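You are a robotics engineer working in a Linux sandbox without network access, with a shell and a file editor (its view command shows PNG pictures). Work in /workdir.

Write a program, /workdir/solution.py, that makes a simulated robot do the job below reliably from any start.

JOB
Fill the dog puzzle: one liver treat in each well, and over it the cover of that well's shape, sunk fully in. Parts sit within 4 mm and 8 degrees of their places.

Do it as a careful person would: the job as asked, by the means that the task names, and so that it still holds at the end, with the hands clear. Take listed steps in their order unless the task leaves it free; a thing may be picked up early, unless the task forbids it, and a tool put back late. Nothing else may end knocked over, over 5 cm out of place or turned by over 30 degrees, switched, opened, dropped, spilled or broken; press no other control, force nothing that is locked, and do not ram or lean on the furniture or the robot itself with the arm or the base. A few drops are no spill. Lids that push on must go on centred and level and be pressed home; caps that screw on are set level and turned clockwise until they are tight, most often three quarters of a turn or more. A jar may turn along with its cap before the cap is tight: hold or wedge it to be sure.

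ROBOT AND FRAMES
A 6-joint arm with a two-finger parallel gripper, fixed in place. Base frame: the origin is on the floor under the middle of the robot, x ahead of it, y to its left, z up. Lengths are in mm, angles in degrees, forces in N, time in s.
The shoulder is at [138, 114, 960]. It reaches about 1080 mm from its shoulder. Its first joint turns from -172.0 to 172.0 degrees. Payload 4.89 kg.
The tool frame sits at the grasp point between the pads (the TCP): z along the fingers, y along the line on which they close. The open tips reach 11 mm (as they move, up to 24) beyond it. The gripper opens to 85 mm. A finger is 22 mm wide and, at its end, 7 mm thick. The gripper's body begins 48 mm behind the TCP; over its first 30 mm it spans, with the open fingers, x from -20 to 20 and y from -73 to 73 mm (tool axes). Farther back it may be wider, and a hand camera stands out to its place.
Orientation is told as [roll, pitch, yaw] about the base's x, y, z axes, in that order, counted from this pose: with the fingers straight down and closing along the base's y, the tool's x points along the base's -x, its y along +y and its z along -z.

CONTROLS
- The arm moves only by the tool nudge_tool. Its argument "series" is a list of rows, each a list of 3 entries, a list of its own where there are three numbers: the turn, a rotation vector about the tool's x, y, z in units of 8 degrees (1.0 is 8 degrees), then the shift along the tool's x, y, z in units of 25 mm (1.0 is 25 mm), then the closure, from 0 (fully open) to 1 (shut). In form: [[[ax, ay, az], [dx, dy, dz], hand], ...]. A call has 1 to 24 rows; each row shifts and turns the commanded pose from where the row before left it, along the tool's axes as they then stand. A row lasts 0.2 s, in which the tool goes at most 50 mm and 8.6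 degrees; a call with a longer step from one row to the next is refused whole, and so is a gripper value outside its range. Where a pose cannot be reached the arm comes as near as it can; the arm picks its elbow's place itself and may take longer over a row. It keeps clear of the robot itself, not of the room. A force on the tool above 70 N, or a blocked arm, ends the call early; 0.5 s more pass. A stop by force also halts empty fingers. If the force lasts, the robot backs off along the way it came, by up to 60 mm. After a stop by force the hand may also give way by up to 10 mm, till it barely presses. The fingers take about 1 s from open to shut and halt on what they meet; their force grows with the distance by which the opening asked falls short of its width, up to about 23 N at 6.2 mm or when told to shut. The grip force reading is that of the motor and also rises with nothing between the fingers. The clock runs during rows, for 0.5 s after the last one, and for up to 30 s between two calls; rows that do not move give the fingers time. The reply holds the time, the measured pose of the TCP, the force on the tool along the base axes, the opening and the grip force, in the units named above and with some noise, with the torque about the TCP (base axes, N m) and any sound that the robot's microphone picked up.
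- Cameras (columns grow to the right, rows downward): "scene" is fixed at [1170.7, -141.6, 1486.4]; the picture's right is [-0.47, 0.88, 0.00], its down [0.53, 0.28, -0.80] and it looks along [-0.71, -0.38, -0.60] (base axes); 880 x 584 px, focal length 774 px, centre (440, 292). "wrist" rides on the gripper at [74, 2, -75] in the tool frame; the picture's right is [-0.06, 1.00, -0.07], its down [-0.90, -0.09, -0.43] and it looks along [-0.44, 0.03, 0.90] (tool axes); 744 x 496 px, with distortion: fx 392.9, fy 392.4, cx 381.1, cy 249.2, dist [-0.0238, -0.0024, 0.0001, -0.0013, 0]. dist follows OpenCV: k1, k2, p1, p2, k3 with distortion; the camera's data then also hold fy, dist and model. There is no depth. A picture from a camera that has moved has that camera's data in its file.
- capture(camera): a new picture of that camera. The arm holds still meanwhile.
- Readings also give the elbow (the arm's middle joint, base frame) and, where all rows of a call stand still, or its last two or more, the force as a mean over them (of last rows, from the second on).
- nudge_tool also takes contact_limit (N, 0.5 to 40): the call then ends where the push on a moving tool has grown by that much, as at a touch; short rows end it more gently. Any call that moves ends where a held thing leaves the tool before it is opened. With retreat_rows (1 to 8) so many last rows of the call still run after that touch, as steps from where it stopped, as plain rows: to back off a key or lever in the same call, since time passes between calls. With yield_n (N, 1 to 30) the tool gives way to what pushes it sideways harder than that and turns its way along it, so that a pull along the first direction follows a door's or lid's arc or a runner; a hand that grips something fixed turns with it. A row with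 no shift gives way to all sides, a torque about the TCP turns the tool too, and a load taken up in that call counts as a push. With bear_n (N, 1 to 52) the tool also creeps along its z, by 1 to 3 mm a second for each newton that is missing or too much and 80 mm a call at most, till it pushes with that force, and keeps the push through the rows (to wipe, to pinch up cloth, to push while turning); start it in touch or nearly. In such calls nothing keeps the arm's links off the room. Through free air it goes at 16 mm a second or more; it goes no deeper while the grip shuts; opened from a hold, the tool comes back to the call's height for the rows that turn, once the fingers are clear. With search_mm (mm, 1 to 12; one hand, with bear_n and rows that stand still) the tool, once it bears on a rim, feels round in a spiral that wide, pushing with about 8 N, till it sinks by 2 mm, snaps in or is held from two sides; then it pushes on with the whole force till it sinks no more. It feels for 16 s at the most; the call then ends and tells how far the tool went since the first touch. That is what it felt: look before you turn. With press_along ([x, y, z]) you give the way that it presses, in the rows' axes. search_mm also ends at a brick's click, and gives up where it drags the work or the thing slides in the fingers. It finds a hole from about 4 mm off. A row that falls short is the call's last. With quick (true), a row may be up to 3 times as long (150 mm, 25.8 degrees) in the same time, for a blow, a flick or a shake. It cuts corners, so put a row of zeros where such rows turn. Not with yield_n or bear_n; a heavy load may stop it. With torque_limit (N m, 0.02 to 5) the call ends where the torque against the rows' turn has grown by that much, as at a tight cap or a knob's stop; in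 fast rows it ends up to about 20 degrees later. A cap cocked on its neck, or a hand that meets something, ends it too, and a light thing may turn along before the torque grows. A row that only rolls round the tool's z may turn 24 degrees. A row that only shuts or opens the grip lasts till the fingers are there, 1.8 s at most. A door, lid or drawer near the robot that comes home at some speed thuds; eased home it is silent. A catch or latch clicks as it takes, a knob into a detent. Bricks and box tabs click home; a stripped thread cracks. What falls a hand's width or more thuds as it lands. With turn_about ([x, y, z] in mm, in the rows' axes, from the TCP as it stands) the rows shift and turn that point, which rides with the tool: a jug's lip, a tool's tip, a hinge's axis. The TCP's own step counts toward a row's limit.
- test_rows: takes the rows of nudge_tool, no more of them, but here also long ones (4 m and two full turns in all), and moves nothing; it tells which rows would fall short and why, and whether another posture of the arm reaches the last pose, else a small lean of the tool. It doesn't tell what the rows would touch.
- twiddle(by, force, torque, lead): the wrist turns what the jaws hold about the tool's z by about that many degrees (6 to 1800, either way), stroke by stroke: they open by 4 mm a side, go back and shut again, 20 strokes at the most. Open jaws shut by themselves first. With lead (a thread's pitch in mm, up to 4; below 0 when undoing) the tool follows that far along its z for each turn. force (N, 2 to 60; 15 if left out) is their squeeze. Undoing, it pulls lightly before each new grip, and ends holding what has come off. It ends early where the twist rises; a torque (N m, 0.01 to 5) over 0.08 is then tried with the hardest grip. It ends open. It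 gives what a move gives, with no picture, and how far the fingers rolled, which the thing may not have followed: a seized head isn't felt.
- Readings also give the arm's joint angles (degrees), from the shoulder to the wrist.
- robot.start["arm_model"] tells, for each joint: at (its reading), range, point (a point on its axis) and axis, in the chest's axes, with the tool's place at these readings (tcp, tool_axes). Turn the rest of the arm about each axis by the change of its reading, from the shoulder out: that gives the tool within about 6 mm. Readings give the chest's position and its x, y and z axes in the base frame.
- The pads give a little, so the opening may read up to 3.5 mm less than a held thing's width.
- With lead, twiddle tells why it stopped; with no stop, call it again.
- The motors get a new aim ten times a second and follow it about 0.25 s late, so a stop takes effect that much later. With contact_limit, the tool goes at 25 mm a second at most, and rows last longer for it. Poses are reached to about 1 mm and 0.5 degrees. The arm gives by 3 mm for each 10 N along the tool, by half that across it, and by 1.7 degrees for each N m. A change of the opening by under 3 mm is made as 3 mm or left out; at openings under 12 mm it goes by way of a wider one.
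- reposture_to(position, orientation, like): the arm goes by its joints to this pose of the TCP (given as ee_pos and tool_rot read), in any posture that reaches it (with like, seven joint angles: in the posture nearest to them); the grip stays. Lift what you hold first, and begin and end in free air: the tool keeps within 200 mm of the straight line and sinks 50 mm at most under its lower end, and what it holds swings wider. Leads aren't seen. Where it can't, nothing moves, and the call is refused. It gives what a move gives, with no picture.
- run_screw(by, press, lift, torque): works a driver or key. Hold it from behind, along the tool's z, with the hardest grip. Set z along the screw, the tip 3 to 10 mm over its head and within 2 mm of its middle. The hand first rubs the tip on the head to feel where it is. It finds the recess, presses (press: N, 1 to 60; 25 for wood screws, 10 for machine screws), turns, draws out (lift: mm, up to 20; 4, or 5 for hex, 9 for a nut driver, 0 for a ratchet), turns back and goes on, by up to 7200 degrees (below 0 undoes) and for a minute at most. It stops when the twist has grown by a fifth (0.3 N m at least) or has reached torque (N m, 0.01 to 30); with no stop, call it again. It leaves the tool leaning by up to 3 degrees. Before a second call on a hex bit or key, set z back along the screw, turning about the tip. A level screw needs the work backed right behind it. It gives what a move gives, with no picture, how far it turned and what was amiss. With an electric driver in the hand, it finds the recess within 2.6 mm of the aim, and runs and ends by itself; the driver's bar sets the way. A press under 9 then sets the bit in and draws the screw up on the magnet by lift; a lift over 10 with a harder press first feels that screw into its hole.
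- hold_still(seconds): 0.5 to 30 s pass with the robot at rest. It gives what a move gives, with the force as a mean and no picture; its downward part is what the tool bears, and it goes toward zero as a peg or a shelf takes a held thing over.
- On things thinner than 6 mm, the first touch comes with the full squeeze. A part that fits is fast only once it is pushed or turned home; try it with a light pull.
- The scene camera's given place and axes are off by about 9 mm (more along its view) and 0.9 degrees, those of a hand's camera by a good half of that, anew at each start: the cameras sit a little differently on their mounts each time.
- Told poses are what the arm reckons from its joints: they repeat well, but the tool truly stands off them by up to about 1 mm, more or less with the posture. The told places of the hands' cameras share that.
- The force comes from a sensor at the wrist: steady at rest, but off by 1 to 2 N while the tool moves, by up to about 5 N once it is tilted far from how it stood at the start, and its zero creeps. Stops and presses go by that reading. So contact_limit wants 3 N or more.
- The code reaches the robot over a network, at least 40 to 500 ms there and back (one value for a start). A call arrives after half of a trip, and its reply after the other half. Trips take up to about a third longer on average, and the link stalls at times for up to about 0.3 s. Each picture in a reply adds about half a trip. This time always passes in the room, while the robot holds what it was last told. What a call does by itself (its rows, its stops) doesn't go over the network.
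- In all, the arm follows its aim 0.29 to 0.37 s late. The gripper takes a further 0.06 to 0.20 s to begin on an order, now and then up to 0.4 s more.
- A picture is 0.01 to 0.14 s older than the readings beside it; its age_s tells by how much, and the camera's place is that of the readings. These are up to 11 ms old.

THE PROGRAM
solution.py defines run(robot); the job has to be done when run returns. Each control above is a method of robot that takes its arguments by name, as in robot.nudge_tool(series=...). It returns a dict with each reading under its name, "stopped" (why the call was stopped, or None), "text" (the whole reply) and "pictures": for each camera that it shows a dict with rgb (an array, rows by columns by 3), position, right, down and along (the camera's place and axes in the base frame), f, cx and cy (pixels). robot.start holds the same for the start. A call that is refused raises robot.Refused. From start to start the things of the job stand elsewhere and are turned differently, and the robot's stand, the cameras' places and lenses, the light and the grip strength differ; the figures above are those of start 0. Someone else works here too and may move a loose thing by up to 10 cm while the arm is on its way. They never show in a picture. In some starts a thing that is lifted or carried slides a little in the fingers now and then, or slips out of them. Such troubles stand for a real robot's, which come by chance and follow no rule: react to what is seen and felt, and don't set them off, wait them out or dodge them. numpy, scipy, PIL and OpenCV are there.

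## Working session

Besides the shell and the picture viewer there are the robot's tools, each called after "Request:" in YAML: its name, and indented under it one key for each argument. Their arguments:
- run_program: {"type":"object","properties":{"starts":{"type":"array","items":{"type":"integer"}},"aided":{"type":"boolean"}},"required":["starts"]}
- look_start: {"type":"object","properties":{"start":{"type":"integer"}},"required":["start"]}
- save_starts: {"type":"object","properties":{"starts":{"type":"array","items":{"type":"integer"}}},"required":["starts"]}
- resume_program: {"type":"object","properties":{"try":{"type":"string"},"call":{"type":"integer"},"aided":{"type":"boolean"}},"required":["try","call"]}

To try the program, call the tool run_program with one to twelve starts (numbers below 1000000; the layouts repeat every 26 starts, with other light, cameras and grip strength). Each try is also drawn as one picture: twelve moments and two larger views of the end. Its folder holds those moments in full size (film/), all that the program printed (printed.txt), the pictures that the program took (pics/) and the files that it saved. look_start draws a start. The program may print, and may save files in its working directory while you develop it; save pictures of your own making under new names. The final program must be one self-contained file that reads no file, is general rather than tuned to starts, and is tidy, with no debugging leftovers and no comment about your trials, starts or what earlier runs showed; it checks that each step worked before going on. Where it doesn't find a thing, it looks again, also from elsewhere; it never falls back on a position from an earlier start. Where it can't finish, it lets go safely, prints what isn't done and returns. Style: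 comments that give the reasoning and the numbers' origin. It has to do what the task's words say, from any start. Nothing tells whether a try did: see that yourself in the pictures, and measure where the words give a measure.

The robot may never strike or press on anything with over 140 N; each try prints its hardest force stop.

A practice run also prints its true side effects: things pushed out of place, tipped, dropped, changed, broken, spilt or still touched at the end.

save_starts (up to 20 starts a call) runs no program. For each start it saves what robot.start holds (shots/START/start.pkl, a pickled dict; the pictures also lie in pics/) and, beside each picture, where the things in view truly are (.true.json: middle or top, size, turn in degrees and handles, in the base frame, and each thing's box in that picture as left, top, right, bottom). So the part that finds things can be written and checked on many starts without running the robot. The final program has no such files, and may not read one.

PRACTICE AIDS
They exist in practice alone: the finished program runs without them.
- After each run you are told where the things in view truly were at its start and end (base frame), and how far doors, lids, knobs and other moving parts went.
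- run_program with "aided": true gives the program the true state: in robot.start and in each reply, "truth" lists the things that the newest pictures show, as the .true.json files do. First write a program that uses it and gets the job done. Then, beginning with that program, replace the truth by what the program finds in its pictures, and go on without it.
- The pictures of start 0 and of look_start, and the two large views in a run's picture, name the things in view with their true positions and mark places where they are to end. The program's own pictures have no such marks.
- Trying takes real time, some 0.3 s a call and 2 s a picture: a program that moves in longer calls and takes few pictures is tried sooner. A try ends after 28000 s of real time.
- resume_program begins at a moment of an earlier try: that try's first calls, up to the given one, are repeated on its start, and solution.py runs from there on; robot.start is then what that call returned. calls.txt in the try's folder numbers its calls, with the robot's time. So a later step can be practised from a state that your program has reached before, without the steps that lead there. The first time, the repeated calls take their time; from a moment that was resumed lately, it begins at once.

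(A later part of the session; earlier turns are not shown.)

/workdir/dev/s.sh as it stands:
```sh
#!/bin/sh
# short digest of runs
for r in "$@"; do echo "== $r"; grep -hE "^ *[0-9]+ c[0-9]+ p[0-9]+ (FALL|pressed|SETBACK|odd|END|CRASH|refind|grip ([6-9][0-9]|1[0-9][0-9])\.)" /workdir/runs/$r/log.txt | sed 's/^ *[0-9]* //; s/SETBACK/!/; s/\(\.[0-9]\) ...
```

```bash
cd /workdir && cat src/50_arm.py src/60_plan.py
```

```text
# ----------------------------------------------------------------------------------------------
# The arm.
# ----------------------------------------------------------------------------------------------
DOWN = np.diag([-1.0, 1.0, -1.0])   # the tool's axes at roll, pitch and yaw zero
X, Y = np.eye(3)[:2]
WIDE = 85.0
CAMERA = np.array([86, 0, -90])     # the middle of the hand camera's body, in the tool frame


class Setback(Exception):
    """A step did not work out; the hand is made safe and the step is tried anew."""


class Kinematics:
    """The arm's joints in closed form, elbow up: much of the work lies at the end of its reach,
    so that thousands of poses have to be weighed."""

    def __init__(self, start):
        model = start["arm_model"]
        point, axis = np.array(model["point"]), np.array(model["axis"])
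        side = axis[1]
        self.base = point[0] + start["chest position"]
        self.upper = np.linalg.norm(np.cross(point[3] - point[1], side))
        self.fore = np.linalg.norm(np.cross(point[4] - point[3], side))
        self.offset = (point[5] - point[0]) @ side
        self.wrist = abs((point[6] - point[5]) @ axis[5])
        self.hand = (np.array(model["tcp"]) - point[5]) @ axis[6]
        # Keep off the stops, the straight elbow and the straight wrist.
        self.limits = np.delete(model["range"], 2, axis=0) + [3, -3]
        self.limits[2, 0], self.limits[4] = 9, (25, 155)

    def joints(self, T):
        """The six joint angles for a pose of the tool, or None if it is out of reach."""
        x, y, z = T[:3, :3].T
        p = T[:3, 3] - self.hand * z - self.base
        radius = np.hypot(p[0], p[1])
        if radius < 2 * self.offset:
            return None
        pan = np.arctan2(p[1], p[0]) - np.arcsin(self.offset / radius)
        out = np.array([np.cos(pan), np.sin(pan), 0])
        pitch = np.arctan2(z @ out, -z[2])
        link = out * np.cos(pitch) + UP * np.sin(pitch)
        a, h = (p - self.wrist * link) @ out, p[2] - self.wrist * link[2]
        c = (a * a + h * h - self.upper ** 2 - self.fore ** 2) / (2 * self.upper * self.fore)
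        if abs(c) > 1:
            return None
        elbow = np.arccos(c)
        lift = np.arctan2(a, h) - np.arctan2(self.fore * np.sin(elbow), self.upper + self.fore * c)
        q = np.degrees([pan, lift, elbow, lift + elbow + pitch,
                        np.arccos(np.clip(z[1] * out[0] - z[0] * out[1], -1, 1)),
                        np.arctan2(link @ y, -link @ x)])
        return q if np.all((q >= self.limits[:, 0]) & (q <= self.limits[:, 1])) else None

    def chain(self, q):
        """The tool's pose at these joint angles, and points along the forearm and the wrist."""
        pan, lift, elbow, wrist, swing, roll = np.radians(q)
        out = np.array([np.cos(pan), np.sin(pan), 0])
        side = np.array([-out[1], out[0], 0])
        pitch = wrist - lift - elbow
        link = out * np.cos(pitch) + UP * np.sin(pitch)
        z = side * np.cos(swing) + (out * np.sin(pitch) - UP * np.cos(pitch)) * np.sin(swing)
        x = -link * np.cos(roll) - np.cross(z, link) * np.sin(roll)
        forearm = self.fore * (out * np.sin(lift + elbow) + UP * np.cos(lift + elbow))
        first = self.base + self.upper * (out * np.sin(lift) + UP * np.cos(lift)) + forearm
        second = first + self.offset * side
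        tool = pose(second + self.wrist * link + self.hand * z, np.column_stack([x, np.cross(z, x), z]))
        return tool, np.array([first - forearm / 3, first, (first + second) / 2, second])

    def outward(self, T):
        return unit((T[:3, 3] - self.base) * [1, 1, 0])


@lru_cache(maxsize=None)
def hand_shape(opening):
    """The hand in the tool frame, as points on the fingers and balls for the rest: (points, radii)."""
    inner, tip = opening / 2, tip_reach(opening)
    knuckle = max(63 + opening / 10, inner + 32)
    back = np.array([(11, inner, tip), (11, inner + 7.5, tip), (12, inner + 17, tip - 20),
                     (14, inner + 26, tip - 40), (20, inner + 28, tip - 46),
                     (14, knuckle, tip - 58), (14, knuckle, tip - 70)])
    back = np.vstack([np.linspace(a, b, 4) for a, b in zip(back, back[1:])])
    fingers = np.vstack([back * [x, y, 1] for x in np.linspace(-1, 1, 5) for y in (1, -1)])
    # The gripper's body, the force sensor and the last joint; the plug box; the camera.
    balls = np.array([(0, 0, -88, 44), (0, 0, -135, 44), (0, 0, -185, 44), (0, 0, -245, 55),
                      (-42, 0, -86, 30), (*CAMERA, 26)])
    return np.vstack([fingers, balls[:, :3]]), np.r_[np.zeros(len(fingers)), balls[:, 3]]


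def between(A, B, share):
    return pose(A[:3, 3] + share * (B[:3, 3] - A[:3, 3]),
                turn(share * turn_of(B[:3, :3] @ A[:3, :3].T)) @ A[:3, :3])


def paced(route):
    """Poses along route(0 to 1), a row apart, that speed up and slow down over three rows."""
    shares = np.linspace(0, 1, 41)
    poses = [route(share) for share in shares]
    # A row may go 50 mm and 8.6 degrees; the rest is left for the route's bends.
    effort = np.cumsum([0] + [max(np.divide(gap(a, b), (42, 7.2))) for a, b in zip(poses, poses[1:])])
    count = int(effort[-1]) + 4
    speed = np.minimum(1, np.minimum(np.arange(1, count + 1), np.arange(count, 0, -1)) / 4)
    return [route(share)
            for share in np.interp(np.cumsum(speed) / speed.sum() * effort[-1], effort, shares)]


class Arm:
    def __init__(self, robot):
        self.robot, self.reading = robot, robot.start
        self.kinematics = Kinematics(robot.start)
        self.aim = self.pose            # rows count from the commanded pose, which isn't told
        self.closure = 0.0

    @property
    def pose(self):
        rotation = Rotation.from_euler("xyz", self.reading["tool_rot"], degrees=True).as_matrix()
        return pose(self.reading["ee_pos"], rotation @ DOWN)

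    @property
    def joints(self):
        return np.delete(self.reading["joint angles"], 2)

    @property
    def opening(self):
        return self.reading["opening"]

    @property
    def gripping(self):
        """Empty fingers come to within a millimetre of the opening asked, and then bear no force."""
        short = self.opening - WIDE * (1 - self.closure)
        return self.opening > 8 and (short > 1.2 or self.reading["gripper_force"] > 1.2)

    def follow(self, path, **options):
        """Go through the poses, one a row. Returns why that was cut short, or None."""
        for first in range(0, len(path), 24):
            rows = []
            for T in path[first:first + 24]:
                step, self.aim = inverse(self.aim) @ T, T
                rows.append([(turn_of(step[:3, :3]) / 8).tolist(), (step[:3, 3] / 25).tolist(),
                             self.closure])
            try:
                self.reading = self.robot.nudge_tool(series=rows, **options)
            except self.robot.Refused as refusal:
                self.aim = self.pose
                raise Setback(f"a move was refused ({refusal})")
            if self.reading["stopped"] or "bear_n" in options:
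                self.aim = self.pose
                return self.reading["stopped"]
        # The joints stick by some 0.5 mm, at random: only a lasting difference is taken over.
        self.aim = between(self.aim, self.pose, 0.25 if gap(self.aim, self.pose)[0] < 4 else 1)
        return None

    def glide(self, route):
        stopped = self.follow(paced(route))
        if stopped:
            raise Setback(stopped.split(";")[0])

    def move(self, goal):
        start = self.aim
        self.glide(lambda share: between(start, goal, share))

    def lower(self, goal, last, force=4.0):
        """Go to the goal, but stop at a touch; returns whether there was one. From goal + last it
        goes straight, at 10 mm/s: a stop comes 0.3 s late, and so the push stays under 10 N."""
        start, above = self.aim, shifted(goal, last)
        count, slow = int(max(np.divide(gap(start, above), (5, 4)))) + 1, int(np.linalg.norm(last) / 2)
        path = [between(start, above, (k + 1) / count) for k in range(count)]
        path += [between(above, goal, (k + 1) / slow) for k in range(slow)]
        stopped = self.follow(path, contact_limit=force)
        if stopped and "force" not in stopped:
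            raise Setback(stopped.split(";")[0])
        return bool(stopped)

    def press(self, force, **options):
        """Bear straight down."""
        self.follow([self.aim] * 8, bear_n=force, press_along=(-self.aim[2, :3]).tolist(), **options)

    def grip(self, opening):
        self.closure = float(np.clip(1 - opening / WIDE, 0, 1))
        self.follow([self.aim])


# ----------------------------------------------------------------------------------------------
# Planning. Choices are weighed by a cost in which one point is about one degree of lean.
# ----------------------------------------------------------------------------------------------
LIFT = 18.0         # the first stretch up from a grasp, which is gone straight
STANDOFF = 62.0     # from so far behind a grasp, the camera sees the part past the fingers
SPARE = 8.0         # by how much the fingers are wider than a part that they go over
RELEASE = 1.5       # the same when they let a treat go: so close, they guide it as it falls
REGRASP = 35.0      # the cost of setting a part down on the way and taking it anew
LEANS = (-75, -65, -55, *range(-48, 49, 6), 55, 65, 75)

# A way to take a part: the tool in the part's frame, and the width that the fingers have to go
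# over; the part in the tool's frame once it is held, and its width between the pads then.
Grip = namedtuple("Grip", "cost tool span held width")


def leaning(yaw, lean):
    """Tool axes, leaned about the closing line. Positive leans bring the camera side up."""
    return turn(yaw * UP) @ DOWN @ turn(lean * Y)


def lean_cost(lean):
    """With the camera side down, the camera sees less and comes near things."""
    return 0.5 * lean if lean > 0 else -0.8 * lean


def pads_at(yaw, lean, height, width, aside=0.0):
    """The tool's pose with the pads on the z axis and their lowest corner at the given height.
    The more they lean, the nearer that corner comes to the axis, to keep them across it."""
    side = -1 if lean >= 0 else 1
    corner = np.array([11 * side, 0, tip_reach(width)])
    offset = 11 * side * max(0, 1 - abs(lean) / 35) + aside
    return pose(leaning(yaw, 0) @ X * offset + height * UP, leaning(yaw, lean)) @ pose(-corner)


def treat_grips(scale, deep):
    """Just below its rounded top edges, so that it can be let far down into the pit; deeper if
    that has failed. Where room is short also off its middle, or askew: the pads turn it square
    from 12 degrees, and from 36 on they hold it by two edges."""
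    for lean, yaw, aside, askew in product(LEANS, range(0, 360, 90), (0, 4, -4, 7, -7),
                                           (0, 12, -12, 36, -36, 45)):
        span = GRIP * scale * abs(turn(askew * UP)[0]).sum()
        width, kept = (span, askew) if abs(askew) > 12 else (GRIP * scale, 0)
        depth = (6 if deep or askew or aside else 3.5) + 4 * min(1, abs(lean) / 30)
        tool = pads_at(yaw, lean, GRIP * scale - depth, width, aside)
        yield Grip(lean_cost(lean) + abs(aside) ** 3 / 14 + 0.9 * abs(askew),
                   yawed(askew) @ tool, span, inverse(yawed(kept) @ tool), width)


def knob_grips(scale):
    """By the knob, down to just over the plate."""
    for lean, yaw in product(LEANS, range(0, 360, 10)):
        tool = pads_at(yaw, lean, PLATE * scale + 2.5, GRIP * scale)
        yield Grip(lean_cost(lean), tool, GRIP * scale, inverse(tool), GRIP * scale)


def plate_grips(kind, scale):
    """Across the plate, for turning over a cover that has fallen on its knob. The hand can lean
    by 60 degrees when it sets it down, and from another 65 the cover falls flat by itself."""
    rim = (RIM[kind].points - PLAY * RIM[kind].normals) * scale
    for yaw in range(0, 360, 5):
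        along, across, _ = (rim @ leaning(yaw, 0)).T
        ends = [along[side * across > (side * across).max() - 0.5] for side in (1, -1)]
        low, high = max(end.min() for end in ends), min(end.max() for end in ends)
        skew, width = max(0, low - high), np.ptp(across)
        if skew < width / 4:        # the pads bear nearly opposite each other
            middle = leaning(yaw, 0) @ [low + high, across.max() + across.min(), -PLATE * scale] / 2
            for lean, depth in product(range(0, 181, 6), (14, 8)):
                tool = pose(middle, leaning(yaw, lean)) @ pose((depth + skew / 2 - tip_reach(width)) * UP)
                cost = 60 + skew - depth + 0.3 * lean + 1.5 * np.clip(lean - 108, 0, 20)
                yield Grip(cost, tool, width + 2, inverse(tool), width)


@lru_cache(maxsize=None)
def grips(kind, scale, deep):
    if kind == TREAT:
        return list(treat_grips(scale, deep))
    return [*knob_grips(scale), *plate_grips(kind, scale)]


def cheapest(options, further_cost):
    """The best of (cost, choice) pairs. The further cost is reckoned only while it can matter."""
    best = (np.inf, None)
    for cost, choice in sorted(options, key=lambda option: option[0]):
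        if cost >= best[0]:
            break
        best = min(best, (cost + further_cost(choice), choice), key=lambda option: option[0])
    return best


class Planner:
    def __init__(self, arm, bench):
        self.arm, self.bench, self.kinematics = arm, bench, arm.kinematics
        self.failed = []            # poses of the tool at which taking or setting down went wrong

    def body(self, T, opening, held=None):
        """Hand, wrist, forearm and what is held, at a pose of the tool: (points, radii)."""
        points, radii = hand_shape(round(opening))
        pieces, q = [(apply(T, points), radii)], self.kinematics.joints(T)
        if q is not None:
            pieces.append((self.kinematics.chain(q)[1], np.array([45.0, 62, 50, 62])))
        if held:
            pieces.append((apply(T, held.skin), np.zeros(len(held.skin))))
        return join(pieces)

    def strain(self, T):
        """The cost of a posture from which the tool can also rise a little."""
        both = [self.kinematics.joints(T)]
        if both[0] is not None:
            both.append(self.kinematics.joints(shifted(T, LIFT * UP)))
        if both[-1] is None:
            return np.inf
        return (0.6 * max(0, 26 - min(q[2] for q in both)) + max(0, abs(both[0][5]) - 166)
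                + 0.3 * angle(T[:3, 2], -UP) + 0.015 * abs(both[0][5] - self.arm.joints[5]))

    def risk(self, T, opening):
        """The cost of coming near things. Poses are known to about a millimetre."""
        points, radii = self.body(T, opening)
        clearance = (self.bench.distance(points) - radii).min()
        # The wrist (the large balls) is modelled only roughly, and so stays well up.
        if clearance < 0.8 or points[radii > 45, 2].min() < self.bench.table + 150:
            return np.inf
        return 2.5 * max(0, 5 - clearance) ** 2 + 1.5 * self.bench.trespass(points, radii)

    def shunned(self, T):
        return sum(40 * np.less(gap(T, other), (12, 25)).all() for other in self.failed)

    def failures_at(self, part):
        return sum(np.linalg.norm((apply(T, 20 * UP) - part.middle)[:2]) < 16 for T in self.failed)

    def above(self, T, opening, held=None):
        """The pose raised clear of everything, and drawn in as far as the reach asks."""
        points, radii = self.body(T, opening, held)
        T = shifted(T, UP * max(0, self.bench.ceiling - (points[:, 2] - radii).min()))
        for pull in range(0, 120, 3):
            drawn = shifted(T, -pull * self.kinematics.outward(T))
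            if self.kinematics.joints(drawn) is not None:
                return drawn
        return T

    def delivery(self, held, width, well, near=None):
        """(cost, pose of the tool) for letting the held part go in that well."""
        seat, options = self.bench.seat(held.kind, well).pose, []
        # A cover that the camera sees nearly edge-on can't be measured in the fingers.
        edge_on = 2 * max(0, angle(CAMERA - held.middle, held.pose[:3, 2]) - 55) * (held.kind != TREAT)
        for yaw in range(0, 360, PERIOD[held.kind]):
            T, drop = seat @ yawed(yaw) @ inverse(held.pose), 0
            if near is not None and gap(T, near)[1] > 40:
                continue
            if held.kind == TREAT:
                # The fingers don't fit into the pit, but mostly into the step above it. The
                # farther the treat falls, the more it bounces.
                drops = np.arange(6, 34, 0.5)
                tips = apply(T, hand_shape(round(width + RELEASE))[0])
                tips = tips[tips[:, 2] < tips[:, 2].min() + 12]
                room = self.bench.tray_distance(tips + drops[:, None, None] * UP).min(1)
                drop = drops[np.argmax(room > (1.1 if near is None else 0.4))] + 0.5
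                T = shifted(T, drop * UP)
            change = 0 if near is None else gap(T, near)[1]
            options.append((self.strain(T) + 1.5 * max(0, drop - 9) + 0.2 * change + edge_on, T))
        return cheapest(options,
                        lambda T: self.risk(shifted(T, UP * 10 * (held.kind == TREAT)), width + SPARE))

    def free_spot(self):
        """An empty place on the board, within easy reach."""
        bench = self.bench
        spots = level_grid(bench.on_tray(0, 0, TRAY_HEIGHT)[:3, 3], 300, 10).reshape(-1, 3)
        room = [-bench.off_board(spots) + 12, bench.tray_distance(spots + 3 * UP) - 5]
        room += [part.distance(spots + 3 * UP) for part in bench.loose]
        far = np.linalg.norm((spots - self.kinematics.base)[:, :2], axis=1)
        return spots[np.argmax(np.minimum(np.min(room, axis=0), 55) - 0.15 * np.maximum(far - 830, 0)
                               - 0.01 * np.linalg.norm(spots - self.arm.pose[:3, 3], axis=1))]

    def parking(self, held):
        """The tool's pose for setting the held part down, as level as may be; or None."""
        if self.bench.board is None:
            return None
        options, skin, spot = [], held.skin, self.free_spot()
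        for lean in np.arange(-30, 70, 3):
            R = leaning(0, lean)
            tilt = angle(R @ held.pose[:3, 2], UP)
            foot = (R @ held.middle) * [1, 1, 0] + (skin @ R[2]).min() * UP
            options += [(1.5 * tilt, (yaw, pose(-foot, R))) for yaw in range(0, 360, 20)]

        def tool(choice):
            return pose(spot) @ yawed(choice[0]) @ choice[1]

        def further_cost(choice):
            T = tool(choice)
            cost = self.strain(T) + self.shunned(T)
            return cost if cost == np.inf else cost + self.risk(shifted(T, 2 * UP), self.arm.opening + SPARE)

        choice = cheapest(options, further_cost)[1]
        return choice and tool(choice)

    def grasp(self, part, well):
        """The best grip for taking the part to that well, or None."""
        onward = {}

        def further_cost(grip):
            T, key = part.pose @ grip.tool, grip.held.tobytes()
            cost = self.strain(T) if T[2, 2] < -0.3 else np.inf
            if cost < np.inf:
                cost += self.risk(T, grip.span + SPARE)
            if cost == np.inf:
                return cost
            if key not in onward:
                onward[key] = self.delivery(Part(part.kind, grip.held, part.scale), grip.width, well)[0]
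            return (cost + min(onward[key], REGRASP) + self.shunned(T)
                    + 1.5 * self.bench.trespass(*self.body(T @ pose(-STANDOFF * UP), grip.span)))

        options = grips(part.kind, part.scale, deep=self.failures_at(part) > 0)
        return cheapest([(grip.cost, grip) for grip in options], further_cost)[1]

    def viewpoint(self, mount, target, distance, radius, sight, held, like=None, roll=None):
        """A pose from which the camera sees a ball round the target: as far as may be along the
        given line of sight, and with the hand turned like a given pose or to a given roll."""
        ray = mount.ray(np.degrees(np.arcsin(radius / distance)))
        tilts = [np.eye(3)] + [turn(lean * axis) for lean in (10, 20, 32, 45, 58) for axis in ring(8)]
        upright = [leaning(yaw, 0) for yaw in range(0, 360, 15)]
        if like is not None:
            upright.append(like[:3, :3])
        options = []
        for R, stretch in product((tilt @ R for tilt in tilts for R in upright), (1, 1.2, 1.5, 2.5)):
            T = pose(target - R @ (mount.true[:3, 3] + ray * distance * stretch), R)
            q = self.kinematics.joints(T)
            if q is not None:
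                cost = (angle(R @ ray, sight) + 60 * (stretch - 1) + 0.3 * max(0, 26 - q[2])
                        + 0.05 * abs(q - self.arm.joints).max())
                cost += 0 if like is None else 0.6 * gap(T, like)[1]
                cost += 0 if roll is None else 0.5 * abs(q[5] - roll)
                options.append((cost, T))

        def further_cost(T):
            points, radii = self.body(T, self.arm.opening, held)
            if (points[:, 2] - radii).min() < self.bench.ceiling:
                return np.inf
            return 2 * self.bench.trespass(points, radii)

        return cheapest(options, further_cost)[1]

    def route(self, goal, held=None):
        """A way between two raised poses. It follows the joints, so it stays within their ranges,
        and it bulges upward and inward as far as is needed to stay high and in the yard."""
        first, last = self.arm.joints, self.kinematics.joints(goal)
        if last is None:
            raise Setback("a pose is out of reach")

        def bulged(lift, pull):
            def route(share):
                T = self.kinematics.chain(first + share * (last - first))[0]
                bulge = np.sin(np.pi / 2 * min(1, 3 * share, 3 - 3 * share))
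                return shifted(T, bulge * (lift * UP - pull * self.kinematics.outward(T)))
            return route

        def fault(route):
            measures = []
            for T in map(route, np.linspace(0, 1, 25)):
                points, radii = self.body(T, self.arm.opening, held)
                measures.append((3 * max(0, self.bench.ceiling - 3 - (points[:, 2] - radii).min()),
                                 self.bench.trespass(points, radii),
                                 100 * (self.kinematics.joints(T) is None)))
            allowed = np.linspace(measures[0], measures[-1], len(measures))
            return 20 * np.maximum(measures - allowed, 0).max(0).sum()

        return cheapest([(lift + 0.5 * pull, bulged(lift, pull))
                         for lift in (0, 15, 35, 70, 120) for pull in (0, 25, 60, 120, 200)], fault)[1]
```

```bash
cd /workdir && sed -n 1,240p src/70_job.py
```

```text
# ----------------------------------------------------------------------------------------------
# The job.
# ----------------------------------------------------------------------------------------------
TABLE_HEIGHT = 760.0    # of a usual table: only a level on which to flatten the first pictures
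SQUEEZES = (1.4, 2.2, 3.0, 4.5)     # mm under a treat's width; each gives 2 to 4.5 N
SUNK = 3.5              # mm; after a touch the hand backs off by up to 2.5, and the rim is at 7.8
TRIES = 14              # for each part


class Job:
    def __init__(self, robot):
        self.robot, self.arm = robot, Arm(robot)
        self.home = self.arm.pose
        self.mount = Mount(self.home, robot.start["pictures"]["wrist"])
        self.bench = Bench(self.arm.kinematics.base)
        self.plan = Planner(self.arm, self.bench)
        self.calibrated = False
        self.first_views = []       # those of the calibration, kept till the first survey
        self.surveyed = False       # cleared whenever something is not where it was thought to be
        self.held = None            # the part in the fingers, posed in the tool frame
        self.width = None           # its width between the pads
        self.origin = None          # the tool's pose when it took that part

    # ---- Moving and looking

    def rise(self, at_least=0.0):
        """Straight up, and then also inward if the reach asks for it."""
        start = self.arm.aim
        top = self.plan.above(shifted(start, at_least * UP), self.arm.opening, self.held)
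        height = top[2, 3] - start[2, 3]
        if height > 4:
            straight = min(LIFT / height, 0.7)
            self.arm.glide(lambda share: between(shifted(start, share * height * UP),
                                                 shifted(top, (share - 1) * height * UP),
                                                 max(0, share - straight) / (1 - straight)))

    def travel(self, goal):
        self.rise()
        if self.bench.trespass(*self.plan.body(goal, self.arm.opening)) > 15: note("out", self.bench.trespass(*self.plan.body(goal, self.arm.opening)), goal)  #D
        self.arm.glide(self.plan.route(goal, self.held))

    def look(self):
        view = View(self.robot.capture(camera="wrist")["pictures"]["wrist"], self.mount,
                    self.arm.opening)
        if self.held:
            self.follow_held(view)
            view.blank(apply(view.tool, self.held.skin))
        return view

    def look_at(self, target, distance, radius, sight=-UP, **turned):
        """A picture that shows the target and about radius mm round it."""
        goal = self.plan.viewpoint(self.mount, target, distance, radius, sight, self.held, **turned)
        if goal is None:
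            raise Setback("there is nowhere to look from")
        self.travel(goal)
        return self.look()

    def sight(self, left, outward):
        """A line of sight that slants by these slopes, as seen from the robot."""
        away = self.arm.kinematics.outward(self.bench.tray)
        return left * np.cross(UP, away) + outward * away - UP

    # ---- Finding the tray

    def tray_leads(self):
        """Places where the tray may be: by the scene camera, and failing that all along the reach."""
        level = TABLE_HEIGHT + BOARD + TRAY_HEIGHT
        scene = View(self.robot.capture(camera="scene")["pictures"]["scene"])
        middle = toward(apply(scene.camera, 1000 * UP)[None], scene.camera[:3, 3], level)[0]
        base = self.arm.kinematics.base * [1, 1, 0] + level * UP
        ahead = 750 * unit(middle - base)
        return ([T[:3, 3] for _, T, _ in spot_tray(scene, middle, 600, 2)]
                + [base + turn(pan * UP) @ ahead for pan in (0, 25, -25, 50, -50)])

    def find_tray(self):
        """Find and measure the tray, which also serves to calibrate the hand camera."""
        bench = self.bench
        self.mount.true = self.mount.told
        for lead in self.tray_leads():
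            bench.tray = pose(lead)
            view = self.look_at(lead, 440, 170, roll=0)
            for _, T, scale in spot_tray(view, lead, 250, 1):
                bench.tray, bench.scale = calibrate([view], T, scale, (8, 6, 4, 3, 2))
            note("spot", agreement([view], tray_edges, bench.tray, bench.scale), bench.tray, self.arm.pose)  #D
            if agreement([view], tray_edges, bench.tray, bench.scale) > FOUND:
                break
            self.mount.true = self.mount.told
        else:
            raise Setback("the puzzle was not found")
        bench.claim_tray()
        views = [view] + [self.look_at(bench.tray[:3, 3], 280, 100, self.sight(*slant), roll=roll)
                          for roll, slant in ((-75, (0.35, 0)), (-150, (0, 0)), (0, (0, 0.45)),
                                              (75, (-0.35, 0)), (150, (0, -0.1)))]
        T = align_mount(views, bench.tray, bench.scale)
        bench.tray, bench.scale = calibrate(views, T, bench.scale, (10, 8, 6, 4, 3, 2, 2, 2))
        note("tray", bench.tray, bench.scale, [agreement([v], tray_edges, bench.tray, bench.scale) for v in views], inverse(self.mount.told) @ self.mount.true)  #D
        if min(agreement([view], tray_edges, bench.tray, bench.scale) for view in views) < FOUND:
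            raise Setback("the views of the puzzle don't agree")
        keep("cal", mount=vars(self.mount).copy(), tray=bench.tray, scale=bench.scale)  #D
        self.calibrated, self.first_views = True, views

    def follow_tray(self, views):
        """Refit the tray, so that the arm's small errors at this place drop out."""
        bench = self.bench
        T = refine(views, bench.tray_edges, bench.tray, bench.scale, LEVEL)
        newest = refine(views[-1:], bench.tray_edges, T, bench.scale, LEVEL)
        note("track", agreement(views[-1:], bench.tray_edges, newest, bench.scale, least=0.05), inverse(bench.tray) @ T, gap(T, newest))  #D
        if (agreement(views[-1:], bench.tray_edges, newest, bench.scale, least=0.05) > FOUND
                and gap(T, newest)[0] < 3):
            bench.tray = T
            return
        self.surveyed = False
        views = [self.look_at(bench.tray[:3, 3], 420, 170, self.sight(left, 0)) for left in (0.2, -0.2)]
        guesses = [bench.on_tray(x, y) @ yawed(yaw)
                   for x, y, yaw in product((-75, 0, 75), (-75, 0, 75), range(-45, 46, 3))]
        fits = [refine(views, bench.tray_edges, T, bench.scale, LEVEL, reaches=(8, 6, 4, 3, 2, 1))
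                for T in slide(views, bench.tray_edges, guesses, bench.scale, 42, keep=4, step=3.5)]
        match, T = max(((agreement(views, bench.tray_edges, T, bench.scale), T) for T in fits),
                       key=lambda fit: fit[0])
        note("refind", match, inverse(bench.tray) @ T)  #D
        if match > FOUND:
            bench.tray = T
            bench.claim_tray()
        raise Setback("the puzzle is not where it was")

    # ---- Finding the parts

    def survey(self, wide):
        """Take stock of the loose parts round the tray, and if asked also farther out."""
        bench = self.bench
        self.arm.grip(WIDE)         # out of the middle of the picture
        spots = [(-210, 110), (-210, -120), (0, -160), (210, -120), (210, 110), (0, 100)]
        views = [self.look_at(bench.on_tray(x, y, TRAY_HEIGHT)[:3, 3], 360, 150) for x, y in spots]
        first_views, self.first_views = self.first_views, []
        self.follow_tray(views)
        if first_views:     # the tray now shows all over the picture, which settles the camera's roll
            bench.tray, bench.scale = calibrate(first_views + views, bench.tray, bench.scale,
                                                (6, 4, 3, 2, 2))
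            keep("cal", mount=vars(self.mount).copy(), tray=bench.tray, scale=bench.scale)  #D
        bench.board = find_board(views, bench) or bench.board
        if wide:
            views += [self.look_at(bench.on_tray(x, y, TRAY_HEIGHT)[:3, 3], 360, 150)
                      for x, y in ring(8)[:, :2] * [400, 290]]
        bench.loose = [part for part in find_parts(views, bench)
                       if part.kind != TREAT or not bench.well_of(part)]
        if self.origin is None:     # where a part falls to later on, there need not be room
            for part in bench.loose:
                if part.match > SURE:
                    bench.claim_part(part)
        note("survey", wide, bench.board, *[(p.kind[:3], p.match, truth(p.kind, p.pose, p.scale)[5:]) for p in bench.loose])  #D
        keep("survey", count=len(views), tray=bench.tray, board=bench.board, covered=set(bench.covered))  #D
        self.surveyed = True

    def look_into(self, well, like=None):
        """Look straight into a well, and note whether it holds a treat."""
        bench = self.bench
        view = self.look_at(bench.on_tray(*WELLS[well])[:3, 3], 185, 33, like=like)
        self.follow_tray([view])
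        bench.filled.discard(well)
        if treat_contrast(view, bench.seat(TREAT, well)) > TREAT_SHOWS:
            bench.filled.add(well)
        note("pit", well, treat_contrast(view, bench.seat(TREAT, well)), truth(TREAT, bench.seat(TREAT, well).pose, bench.scale))  #D
        keep("pit", well=well, tray=bench.tray, filled=well in bench.filled)  #D
        return view

    def examine(self, part, views):
        """The part's pose by close-up pictures; one more is taken if they leave a doubt."""
        bench, kind = self.bench, part.kind
        eye, point = views[-1].camera[:3, 3], part.middle
        usual = stances(kind, eye, point, bench) + [part.pose]
        fit = locate(kind, views, usual, bench)
        doubtful = (fit.match < (SURE if len(views) < 3 else FOUND)
                    or (len(views) == 1 and self.plan.failures_at(part)))
        if doubtful and tint_of(views[-1:], part, bench) > TINTED:
            views.append(self.look_at(point, 200, 50, self.sight(0.45 * (-1) ** len(views), 0.2)))
            fit = locate(kind, views, usual, bench, radius=15)
            odd = locate(kind, views, odd_stances(kind, eye, point, bench), bench, radius=18, step=2)
            note("odd", fit.match, odd.match, odd.pose)  #D
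            fit = odd if bench.credit(odd) > bench.credit(fit) + 0.04 else fit
        newest = agreement(views[-1:], edges_of(kind), fit.pose, fit.scale)
        note("part", kind, fit.match, newest, tint_of(views[-1:], fit, bench), fit.pose, truth(kind, fit.pose, fit.scale))  #D
        keep("part", kind=kind, count=len(views), pose=fit.pose, before=part.pose)  #D
        # A faint outline will do where the colour is right and a grip in vain can do no harm.
        tint = tint_of(views[-1:], fit, bench)
        least = MAYBE + 0.04 if tint > 0.7 and bench.trespass(fit.middle) < 30 else FOUND
        if min(fit.match, newest + 0.08) < least or tint < TINTED:
            self.surveyed &= part.match < SURE
            raise Setback(f"the {kind} is not where it seemed to be")
        return fit

    def follow_held(self, view):
        """See how the part sits in the fingers. A treat that has slid is better taken anew."""
        before, fit = self.held, locate_held(view, self.held)
        note("held", fit.match, fit.middle - before.middle, turn_of(fit.pose[:3, :3] @ before.pose[:3, :3].T), truth(fit.kind, view.tool @ fit.pose, fit.scale), angle((view.tool @ fit.pose)[:3, 2], UP), self.arm.opening)  #D
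        keep("held", kind=fit.kind, before=before.pose, after=fit.pose)  #D
        if fit.kind == TREAT and (fit.match < FOUND or np.linalg.norm(fit.middle - before.middle) > 2.2):
            raise Setback("the treat has slid in the fingers")
        # A pale cover fades against the tray; then what was seen before counts for more.
        if fit.match > min(SURE, max(0.85 * before.match, MAYBE + 0.05)):
            self.held = fit

    # ---- Taking and leaving

    def choose(self, kind):
        """The likeliest such part; of the treats first any on the tray, last those hard to get at."""
        bench = self.bench
        if not (self.surveyed and any(part.kind == kind for part in bench.loose)):
            self.survey(wide=self.surveyed)
            treats = sum(part.kind == TREAT and part.match > SURE for part in bench.loose)
            if kind == TREAT and treats + len(bench.filled) < len(WELLS):
                for well in WELLS:      # one may have fallen into a pit
                    if well not in bench.filled:
                        self.look_into(well)

        def merit(part):
            belief = part.match - 0.002 * bench.trespass(part.middle)
            if kind != TREAT:
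                return belief
            room = bench.fixed_distance(part.middle + 24 * ring(12)).min() > 0
            bonus = (part.match > SURE) * (0.2 + 0.2 * room + 0.5 * bench.over_tray(part.middle))
            return belief + bonus - 0.4 * self.plan.failures_at(part)

        return max((part for part in bench.loose if part.kind == kind), key=merit, default=None)

    def pick(self, part, well):
        """Look at the part from close by and lift it. If it can't be got at, it is returned."""
        bench, arm, plan = self.bench, self.arm, self.plan
        self.rise()
        if abs(arm.opening - GRIP * bench.scale - SPARE) > 3:
            arm.grip(GRIP * bench.scale + SPARE)
        bench.loose.remove(part)
        grip = plan.grasp(part, well)
        views = [self.look_at(part.middle, 190, 45, like=grip and part.pose @ grip.tool)]
        while True:
            part = self.examine(part, views)
            if len(views) > 1 and bench.well_of(part):
                (bench.filled if part.kind == TREAT else bench.covered).add(bench.well_of(part))
                raise Setback(f"the {part.kind} already lies in a well")
```

```bash
cd /workdir && sed -n 241,480p src/70_job.py; cat src/90_debug.py
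```

```text
            grip = plan.grasp(part, well)
            if grip is None and len(views) == 1:
                views.append(self.look_at(part.middle, 200, 50, self.sight(0.45, 0.2)))
                continue
            if grip is None or len(views) > 6:
                plan.failed.append(pose(part.middle))
                bench.loose.append(part)
                return part
            goal = part.pose @ grip.tool
            top = plan.above(goal @ pose(-STANDOFF * UP), grip.span)
            if len(views) > 1 and np.less(gap(arm.aim, top), (25, 20)).all():
                break
            self.travel(top)
            views.append(self.look())
        note("grip", grip.cost, grip.width, goal, plan.kinematics.joints(goal), plan.risk(goal, grip.span + SPARE))  #D
        try:
            self.close_on(part, grip)
        except Setback:
            plan.failed.append(goal)
            bench.loose.append(part)
            self.surveyed = False
            raise
        short = apply(inverse(arm.pose), goal[:3, 3]) * [1, 0, 1]       # along the pads
        self.held = Part(part.kind, shifted(grip.held, short), part.scale, match=0)
        self.width, self.origin = grip.width, goal
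        self.rise()
        return None

    def make_room(self, part, well):
        """Set the part's nearest neighbour aside, if it is near enough to be in the fingers' way."""
        others = [other for other in self.bench.loose if other is not part and other.match > FOUND]
        other = min(others, key=lambda other: other.distance(part.skin).min(), default=None)
        if other and other.distance(part.skin).min() < 35:
            if self.pick(other, well if other.kind == TREAT else other.kind) is None:
                self.park()

    def close_on(self, part, grip):
        """The fingers come along their own length, so they pass only where there is room for them."""
        arm, goal = self.arm, part.pose @ grip.tool
        if abs(arm.opening - grip.span - SPARE) > 2:
            arm.grip(grip.span + SPARE)
        if arm.lower(goal, -LIFT * goal[:3, 2]) and gap(arm.pose, goal)[0] > 2:
            raise Setback(f"the fingers met something above the {part.kind}")
        note("at", arm.pose[:3, 3] - goal[:3, 3], turn_of(arm.pose[:3, :3] @ goal[:3, :3].T))  #D
        # A treat is squeezed by steps, to stay under the 7 N that dent food. As the fingers make
        # no step under 3 mm, they open a little in between.
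        steps = [step for squeeze in SQUEEZES for step in (grip.span + 2.5, grip.width - squeeze)]
        for opening in steps if part.kind == TREAT else [0]:
            arm.grip(opening)
            note("shut", arm.opening - grip.width, arm.reading["gripper_force"], arm.reading["ft_force"])  #D
            if arm.reading["gripper_force"] > 2.8:
                break
        if not (arm.gripping and 0.7 * grip.width < arm.opening < 1.08 * grip.width):
            arm.grip(max(arm.opening, grip.span) + SPARE)
            raise Setback(f"the fingers missed the {part.kind}")

    def let_go(self, spare):
        self.arm.grip(self.width + spare)
        note("open", self.arm.opening - self.width, self.arm.reading["gripper_force"])  #D
        if self.arm.opening < self.width + spare / 2:
            self.arm.grip(self.width + spare + 3)
        self.held = None
        self.rise(at_least=60)

    def park(self):
        """Set the held part down on a free spot of the board, or else where it came from."""
        arm, held = self.arm, self.held
        goal = self.plan.parking(held)
        goal = self.origin if goal is None else goal
        note("park", goal)  #D
        try:
            self.travel(self.plan.above(goal, arm.opening, held))
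            # A cover is lowered till it touches; a treat is spared that push.
            arm.lower(shifted(goal, UP * (0.5 if held.kind == TREAT else -4)), LIFT * UP)
        except Setback:
            self.plan.failed.append(goal)
            raise
        part = Part(held.kind, arm.pose @ held.pose, held.scale)
        self.bench.loose.append(part)
        self.surveyed &= angle(part.pose[:3, 2], UP) < 20       # else it tips over to somewhere
        self.let_go(SPARE)

    # ---- Filling a well

    def hover(self, well):
        """Bring the held part over the well; returns the tool's pose for letting it go."""
        cost, goal = self.plan.delivery(self.held, self.width, well)
        note("deliver", well, cost, goal)  #D
        if cost > REGRASP + 5:
            raise Setback("the well can't be reached with this grip")
        views = [self.look_into(well, like=goal)]
        if (well in self.bench.filled) == (self.held.kind == TREAT):
            self.surveyed = False
            raise Setback("the well is not as it was left")
        self.travel(self.plan.above(goal, self.arm.opening, self.held))
        self.follow_tray([self.look()] + views)
        goal = self.plan.delivery(self.held, self.width, well, near=goal)[1]
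        if goal is None:
            raise Setback("the well can't be reached with this grip")
        return goal

    def drop_treat(self, well):
        bench, arm = self.bench, self.arm
        goal = self.hover(well)
        if arm.lower(goal, 16 * UP) and gap(arm.pose, goal)[0] > 2:
            if (arm.pose @ self.held.pose)[2, 3] > bench.on_tray(0, 0, RECESS + 1)[2, 3]:
                raise Setback("the treat met something above its pit")
        note("drop", inverse(bench.seat(TREAT, well).pose) @ arm.pose @ self.held.pose)  #D
        self.let_go(RELEASE)
        self.look()  #D
        self.look_into(well, like=arm.aim)
        note("result", truth(TREAT, bench.seat(TREAT, well).pose, bench.scale))  #D
        keep("after", well=well, tray=bench.tray, kind=TREAT)  #D
        if well not in bench.filled:
            self.surveyed = False
            raise Setback("the treat is not in its pit")

    def sink_cover(self, well):
        """Lower the cover till it rests on the step, and bear on it if it catches. If it stays
        up, aim anew; the second time it is also rubbed round till it sinks."""
        bench, arm = self.bench, self.arm
        for aids in ([{}], [{}, {"search_mm": 3}]):
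            goal = self.hover(well)
            arm.lower(shifted(goal, -5 * UP), 16 * UP, force=5)
            note("sink", inverse(bench.seat(well, well).pose) @ arm.pose @ self.held.pose, arm.reading["ft_force"])  #D
            # One that has slid in the fingers is home early; then only its sinking tells.
            sunk = max(goal[2, 3] + SUNK, arm.pose[2, 3] - 0.7 * RECESS)
            for aid in aids:
                if arm.pose[2, 3] > sunk:
                    arm.press(6, **aid)     # what the grip holds even if one edge takes it all
                    note("pressed", aid, inverse(bench.seat(well, well).pose) @ arm.pose @ self.held.pose, arm.reading["ft_force"])  #D
            if arm.pose[2, 3] < sunk:
                break
        else:
            raise Setback("the cover caught on the rim")
        bench.covered.add(well)
        self.let_go(SPARE)
        keep("after", well=well, tray=bench.tray, kind=well)  #D
        self.check_covers([well], [self.look()])

    def check_covers(self, wells, views):
        """See that these covers are sunk in; where in doubt, by two close looks from the sides."""
        bench = self.bench

        def cover_in(well, views):
            seat = bench.seat(well, well).pose
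            fit = locate(well, views, [seat, shifted(seat, RECESS * UP)], bench, radius=6)
            note("check", well, len(views), fit.match, inverse(seat) @ fit.pose, truth(well, seat, bench.scale))  #D
            # An open well has much the same outline, so colour has a say too.
            return fit.match + tint_of(views, fit, bench) / 5 > FOUND + 0.05 and bench.well_of(fit)

        for well in wells:
            if not cover_in(well, views):
                close = [self.look_at(bench.on_tray(*WELLS[well])[:3, 3], 210, 60, self.sight(left, 0.1))
                         for left in (0.5, -0.5)]
                self.follow_tray(close)
                if not cover_in(well, close):
                    bench.covered.discard(well)
                    self.surveyed = False
                    raise Setback(f"the {well} cover is not sunk in")

    # ---- The whole

    def recover(self):
        """From any state to an empty hand above the work."""
        if self.held and not self.arm.gripping:
            self.held, self.surveyed = None, False
            self.rise(at_least=60)      # what fell may lie higher than anything did before
        self.rise()
        if self.held:
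            self.park()

    def undone(self):
        """The open steps in the leaflet's order: all the treats, then the covers."""
        return ([(TREAT, well) for well in WELLS if well not in self.bench.filled]
                + [(well, well) for well in WELLS if well not in self.bench.covered])

    def step(self, kind, well):
        part = self.choose(kind)
        if (kind, well) not in self.undone():
            return
        if part is None:
            raise Setback(f"no {kind} was found")
        stuck = self.pick(part, well)
        if stuck:
            self.make_room(stuck, well)
            raise Setback(f"the {kind} could not be got at")
        if kind == TREAT:
            self.drop_treat(well)
        else:
            self.sink_cover(well)

    def work(self):
        """Do the first open step, again and again; a last look decides whether all is done."""
        bench, tries = self.bench, Counter()
        while tries["puzzle"] < 4 and tries["last look"] < 4:
            steps = [(kind, well) for kind, well in self.undone()
                     if tries[kind, well] < TRIES and (kind == TREAT or well in bench.filled)]
            steps.sort(key=lambda step: tries[step] // (TRIES // 2))    # what is stubborn can wait
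            step = "puzzle" if not self.calibrated else steps[0] if steps else "last look"
            tries[step] += 1
            try:
                if step == "puzzle":
                    self.find_tray()
                    continue
                self.recover()
                if steps:
                    self.step(*step)
                    continue
                views = [self.look_at(bench.tray[:3, 3], 290, 110, self.sight(left, 0.1))
                         for left in (0.4, -0.4)]
                self.follow_tray(views)
                self.check_covers(sorted(bench.covered), views)
                return
            except Setback as setback:
                print(f"Setback: {setback}.")
                note("SETBACK", str(setback), self.arm.opening)  #D

    def withdraw(self):
        for _ in range(3):
            try:
                self.recover()
                self.travel(self.home)
                return
            except Setback as setback:
                print(f"Setback: {setback}.")


def run(robot):
    job = Job(robot)
    job.work()
    job.withdraw()
    for kind, well in job.undone():
        print(f"Not done: the {'treat' if kind == TREAT else 'cover'} of the {well} well.")
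    if not job.undone():
        print("Done: each well holds a treat and is closed by its cover.")


# ---- development only
import pickle as _pickle, time as _time, traceback as _tb
_S = {"n": 0, "truth": [], "keep": [], "clock": 0, "calls": 0, "f": None}
def _fmt(a):
    if isinstance(a, np.ndarray) and a.shape == (4, 4):
        return "<%.1f %.1f %.1f y%.1f t%.1f>" % (*a[:3, 3], np.degrees(np.arctan2(a[1, 0], a[0, 0])), min(angle(a[:3, 2], UP), 180 - angle(a[:3, 2], UP)))
    if isinstance(a, (list, tuple, np.ndarray)): return "[" + " ".join(map(_fmt, a)) + "]"
    if isinstance(a, (float, np.floating)): return "%.2f" % a
    return str(a)
def note(*a):
    print("%4.0f c%d p%d" % (_S["clock"], _S["calls"], _S["n"]), *map(_fmt, a), file=_S["f"], flush=True)
def keep(tag, **kw): _S["keep"].append(dict(tag=tag, n=_S["n"], **kw))
def truth(kind, T, scale):
    mid = apply(T, np.array([0, {"heart": -1.9, "house": 3.45}.get(kind, 0), 8 if kind == TREAT else 15]) * scale)
    c = [t for t in _S["truth"] if t["name"] in ("liver " + kind, kind + " cover")]
    if not c: return ""
    t = min(c, key=lambda t: np.linalg.norm(t["centre"] - mid)); p = PERIOD[kind]
    return "TRUE " + _fmt(np.round(t["centre"] - mid, 1)) + " dy%.0f t%s" % (0 if kind == "round" else (t["yaw"] - np.degrees(np.arctan2(T[1, 0], T[0, 0])) + p / 2) % p - p / 2, t["tilt"])
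class _Proxy:
    def __init__(self, robot): self.r = robot; self.start = robot.start; self.Refused = robot.Refused; self.last = robot.start
    def nudge_tool(self, **kw):
        r = self.last = self.r.nudge_tool(**kw); _S["clock"] = r["clock"]; _S["calls"] += 1
        if r["stopped"] and "as much as was asked" not in r["stopped"]: note("STOP", r["stopped"], r["ee_pos"], r["opening"])
        return r
    def capture(self, **kw):
        r = self.r.capture(**kw); _S["n"] += 1; _S["calls"] += 1; _S["truth"] = r.get("truth", [])
        p = dict(r["pictures"][kw["camera"]]); p["rgb"] = cv2.imencode(".png", p["rgb"])[1]
        keep("pic", pic=p, truth=_S["truth"], opening=self.last["opening"]); return {"pictures": r["pictures"]}
_run = run
def run(robot):
    _S["f"] = open("log.txt", "w"); t0 = _time.time()
    try: _run(_Proxy(robot))
    except Exception: note("CRASH", _tb.format_exc()); print(_tb.format_exc()[-400:])
    note("END", _time.time() - t0, _time.process_time()); _pickle.dump(_S["keep"], open("keep.pkl", "wb"))
```

```bash
cd /workdir && dev/s.sh 029_start28 029_start57 029_start108 029_start109 029_start110 029_start113
```

```text
== 029_start28
c80 p27 ! the fingers missed the treat 22.80
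c136 p41 ! the fingers missed the treat 22.80
c175 p55 odd 0.86 0.88 <501.6 -420.7 767.2 y4.5 t6.2>
c196 p62 odd 0.82 0.84 <774.4 -527.5 764.8 y67.8 t3.3>
c267 p84 ! stopped in row 6: the held thing left the tool 0.00
c332 p107 END 723.56 89.68
drops 9.0:dy-16,t0 11.4:dy7,t0 7.2:dy-0,t0 12.8:dy10,t0 11.0:dy8,t0 10.8:dy-16,t0
sinks 0.1 0.1 -0.1 -1.0 0.0 0.3
== 029_start57
c150 p51 ! the well can't be reached with this grip 14.80
c217 p72 pressed {} <-0.2 0.4 0.7 y-180.0 t0.2> [0.4 0.9 4.20]
c269 p91 END 670.7 57.19
drops 9.4:dy9,t0 16.3:dy0,t0 9.0:dy-3,t0 11.7:dy-1,t0 11.7:dy-12,t0 11.2:dy0,t0
sinks -1.5 -1.3 0.2 6.3 -0.8 -1.6
== 029_start108
c199 p68 ! the fingers missed the hexagon 25.00
c285 p99 END 670.24 75.73
drops 10.9:dy-3,t0 10.9:dy1,t0 10.9:dy-4,t0 7.6:dy-5,t0 7.7:dy-1,t0 9.1:dy33,t0
sinks 0.1 -0.8 0.2 -0.9 -0.5 0.5
== 029_start109
c163 p52 ! the well can't be reached with this grip 14.80
c281 p92 END 690.44 65.19
drops 8.5:dy2,t0 16.3:dy2,t0 8.6:dy1,t0 10.5:dy-3,t0 11.1:dy1,t0 11.1:dy11,t0
sinks -0.9 0.7 -0.4 0.0 -0.8 -0.5
== 029_start110
c41 p15 ! the fingers missed the treat 25.50
c177 p59 ! the well can't be reached with this grip 16.90
c283 p93 END 658.46 90.23
drops 8.5:dy-1,t0 8.9:dy0,t0 8.9:dy2,t19 10.5:dy-1,t0 9.1:dy-2,t0 10.9:dy-2,t0
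sinks 0.9 -0.2 -0.6 0.2 -0.2 -0.5
== 029_start113
c156 p51 ! stopped in row 5: the held thing left the tool 0.00
c204 p68 pressed {} <-0.3 -0.3 6.6 y-0.2 t0.4> [-0.2 2.5 6.60]
c211 p70 pressed {} <-0.1 1.0 7.7 y0.3 t0.2> [-0.7 0.9 5.10]
c212 p70 pressed {'search_mm': 3} <0.1 -2.4 2.6 y2.5 t0.5> [-1.8 0.8 4.60]
c297 p101 END 751.89 79.13
drops 9.9:dy8,t0 13.6:dy2,t0 7.8:dy-0,t0 8.3:dy12,t0 9.2:dy-1,t0 10.2:dy15,t0
sinks 0.2 7.3 7.8 0.2 -0.0 -0.5 -0.5
```

```bash
cd /workdir && grep -n -B16 -A1 "missed the treat" runs/029_start28/log.txt | cut -c1-190; echo; grep -n -B14 "missed the treat" runs/029_start110/log.txt | cut -c1-190
```

```text
35- 120 c61 p23 open 2.07 0.20
36- 124 c65 p25 track 0.93 <0.1 0.1 -0.3 y0.1 t0.0> [0.01 0.00]
37- 124 c65 p25 pit heart 1.60 TRUE [0.20 -1.30 -0.30] dy7 t0
38- 124 c65 p25 result TRUE [0.20 -1.30 -0.30] dy7 t0
39- 128 c68 p26 part treat 0.85 0.85 0.98 <501.2 -420.3 766.3 y3.9 t0.0> TRUE [0.80 -0.70 0.20] dy0 t0
40- 130 c70 p27 part treat 0.84 0.88 1.00 <501.3 -420.6 766.9 y4.0 t0.0> TRUE [0.70 -0.40 -0.40] dy-0 t0
41- 130 c70 p27 grip 0.00 15.03 <501.3 -420.6 802.3 y94.0 t0.0> [-56.32 31.13 104.36 135.49 90.00 29.63] 0.00
42- 134 c71 p27 at [0.28 -0.39 1.17] [0.11 -0.19 -0.05]
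43- 135 c72 p27 shut 2.07 0.00 [0.30 -0.10 0.10]
44- 137 c73 p27 shut -1.73 0.00 [0.50 -0.40 2.50]
45- 138 c74 p27 shut 2.07 0.00 [0.50 0.00 -0.40]
46- 144 c75 p27 shut -3.53 0.00 [0.30 0.30 3.20]
47- 145 c76 p27 shut 2.47 0.40 [-0.30 0.40 2.90]
48- 146 c77 p27 shut -3.53 0.10 [0.60 0.60 3.40]
49- 147 c78 p27 shut 2.47 0.50 [-0.70 0.40 3.00]
50- 148 c79 p27 shut -4.53 0.00 [-0.40 0.50 3.90]
51: 150 c80 p27 SETBACK the fingers missed the treat 22.80
52- 173 c95 p33 track 0.88 <0.4 0.1 0.6 y-0.2 t0.0> [0.57 0.01]
--
73- 219 c117 p37 open 1.77 0.10
74- 222 c121 p39 track 0.92 <-0.0 0.1 -0.3 y0.1 t0.0> [0.02 0.00]
75- 222 c121 p39 pit bone 1.58 TRUE [0.80 -1.10 -0.20] dy-0 t0
76- 222 c121 p39 result TRUE [0.80 -1.10 -0.20] dy-0 t0
77- 226 c124 p40 part treat 0.83 0.83 0.95 <774.8 -526.8 766.8 y65.5 t0.0> TRUE [0.20 -1.20 -0.30] dy0 t0
78- 228 c126 p41 part treat 0.83 0.88 1.00 <775.0 -527.0 767.1 y66.2 t0.0> TRUE [-0.00 -1.00 -0.70] dy-0 t0
79- 228 c126 p41 grip 0.00 15.03 <775.0 -527.0 802.6 y66.2 t0.0> [-45.07 67.76 33.48 101.24 90.00 68.75] 0.00
80- 232 c127 p41 at [-0.01 0.52 0.69] [0.01 -0.22 -0.09]
81- 233 c128 p41 shut 2.47 0.10 [0.30 0.00 -0.30]
82- 234 c129 p41 shut -1.43 0.30 [0.60 -0.30 1.40]
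83- 236 c130 p41 shut 2.47 0.00 [0.10 -0.30 -0.20]
84- 237 c131 p41 shut -2.13 0.40 [0.30 -0.10 2.00]
85- 238 c132 p41 shut 2.47 0.00 [0.20 -0.10 -0.30]
86- 239 c133 p41 shut -3.53 0.10 [0.60 -0.10 2.70]
87- 241 c134 p41 shut 2.77 0.80 [-0.40 -0.10 2.50]
88- 242 c135 p41 shut -4.23 0.10 [0.40 -0.10 3.50]
89: 243 c136 p41 SETBACK the fingers missed the treat 22.80
90- 263 c150 p47 track 0.88 <0.3 0.3 0.7 y0.0 t0.0> [0.90 0.14]

3-  46 c26 p13 track 0.86 <-0.2 -0.1 -1.2 y-0.2 t0.0> [1.17 0.14]
4-  46 c26 p13 survey False [<545.9 -615.8 766.1 y-171.8 t0.0> [246.00 130.00]] [squ 0.76 [-0.50 -0.60 -0.30] dy-3 t17] [rou 0.76 [0.70 0.10 -0.30] dy0 t16] [hea 0.72 [-0.20 -0.90 0.20] dy-0
5-  75 c29 p14 part treat 0.83 0.83 0.82 <650.7 -484.2 766.3 y61.6 t0.0> TRUE [0.30 0.20 0.10] dy-1 t0
6-  77 c31 p15 part treat 0.86 0.90 0.75 <650.6 -484.3 766.2 y60.9 t0.0> TRUE [0.40 0.30 0.20] dy0 t0
7-  77 c31 p15 grip 0.00 17.24 <650.6 -484.3 803.8 y-119.1 t0.0> [-49.46 47.82 72.80 120.61 90.00 -110.38] 0.00
8-  82 c32 p15 at [-0.33 0.54 0.18] [0.14 0.04 0.18]
9-  83 c33 p15 shut 2.26 0.00 [0.20 0.20 0.40]
10-  85 c34 p15 shut -1.64 0.00 [0.20 0.60 0.30]
11-  86 c35 p15 shut 2.26 0.00 [0.20 0.50 0.60]
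12-  87 c36 p15 shut -2.44 0.10 [0.30 0.40 0.00]
13-  88 c37 p15 shut 2.26 0.00 [0.30 0.50 0.20]
14-  89 c38 p15 shut -2.44 0.00 [0.60 0.20 0.10]
15-  90 c39 p15 shut 2.26 0.10 [0.40 0.20 0.20]
16-  91 c40 p15 shut -4.54 0.10 [0.30 0.60 0.00]
17:  92 c41 p15 SETBACK the fingers missed the treat 25.50
```

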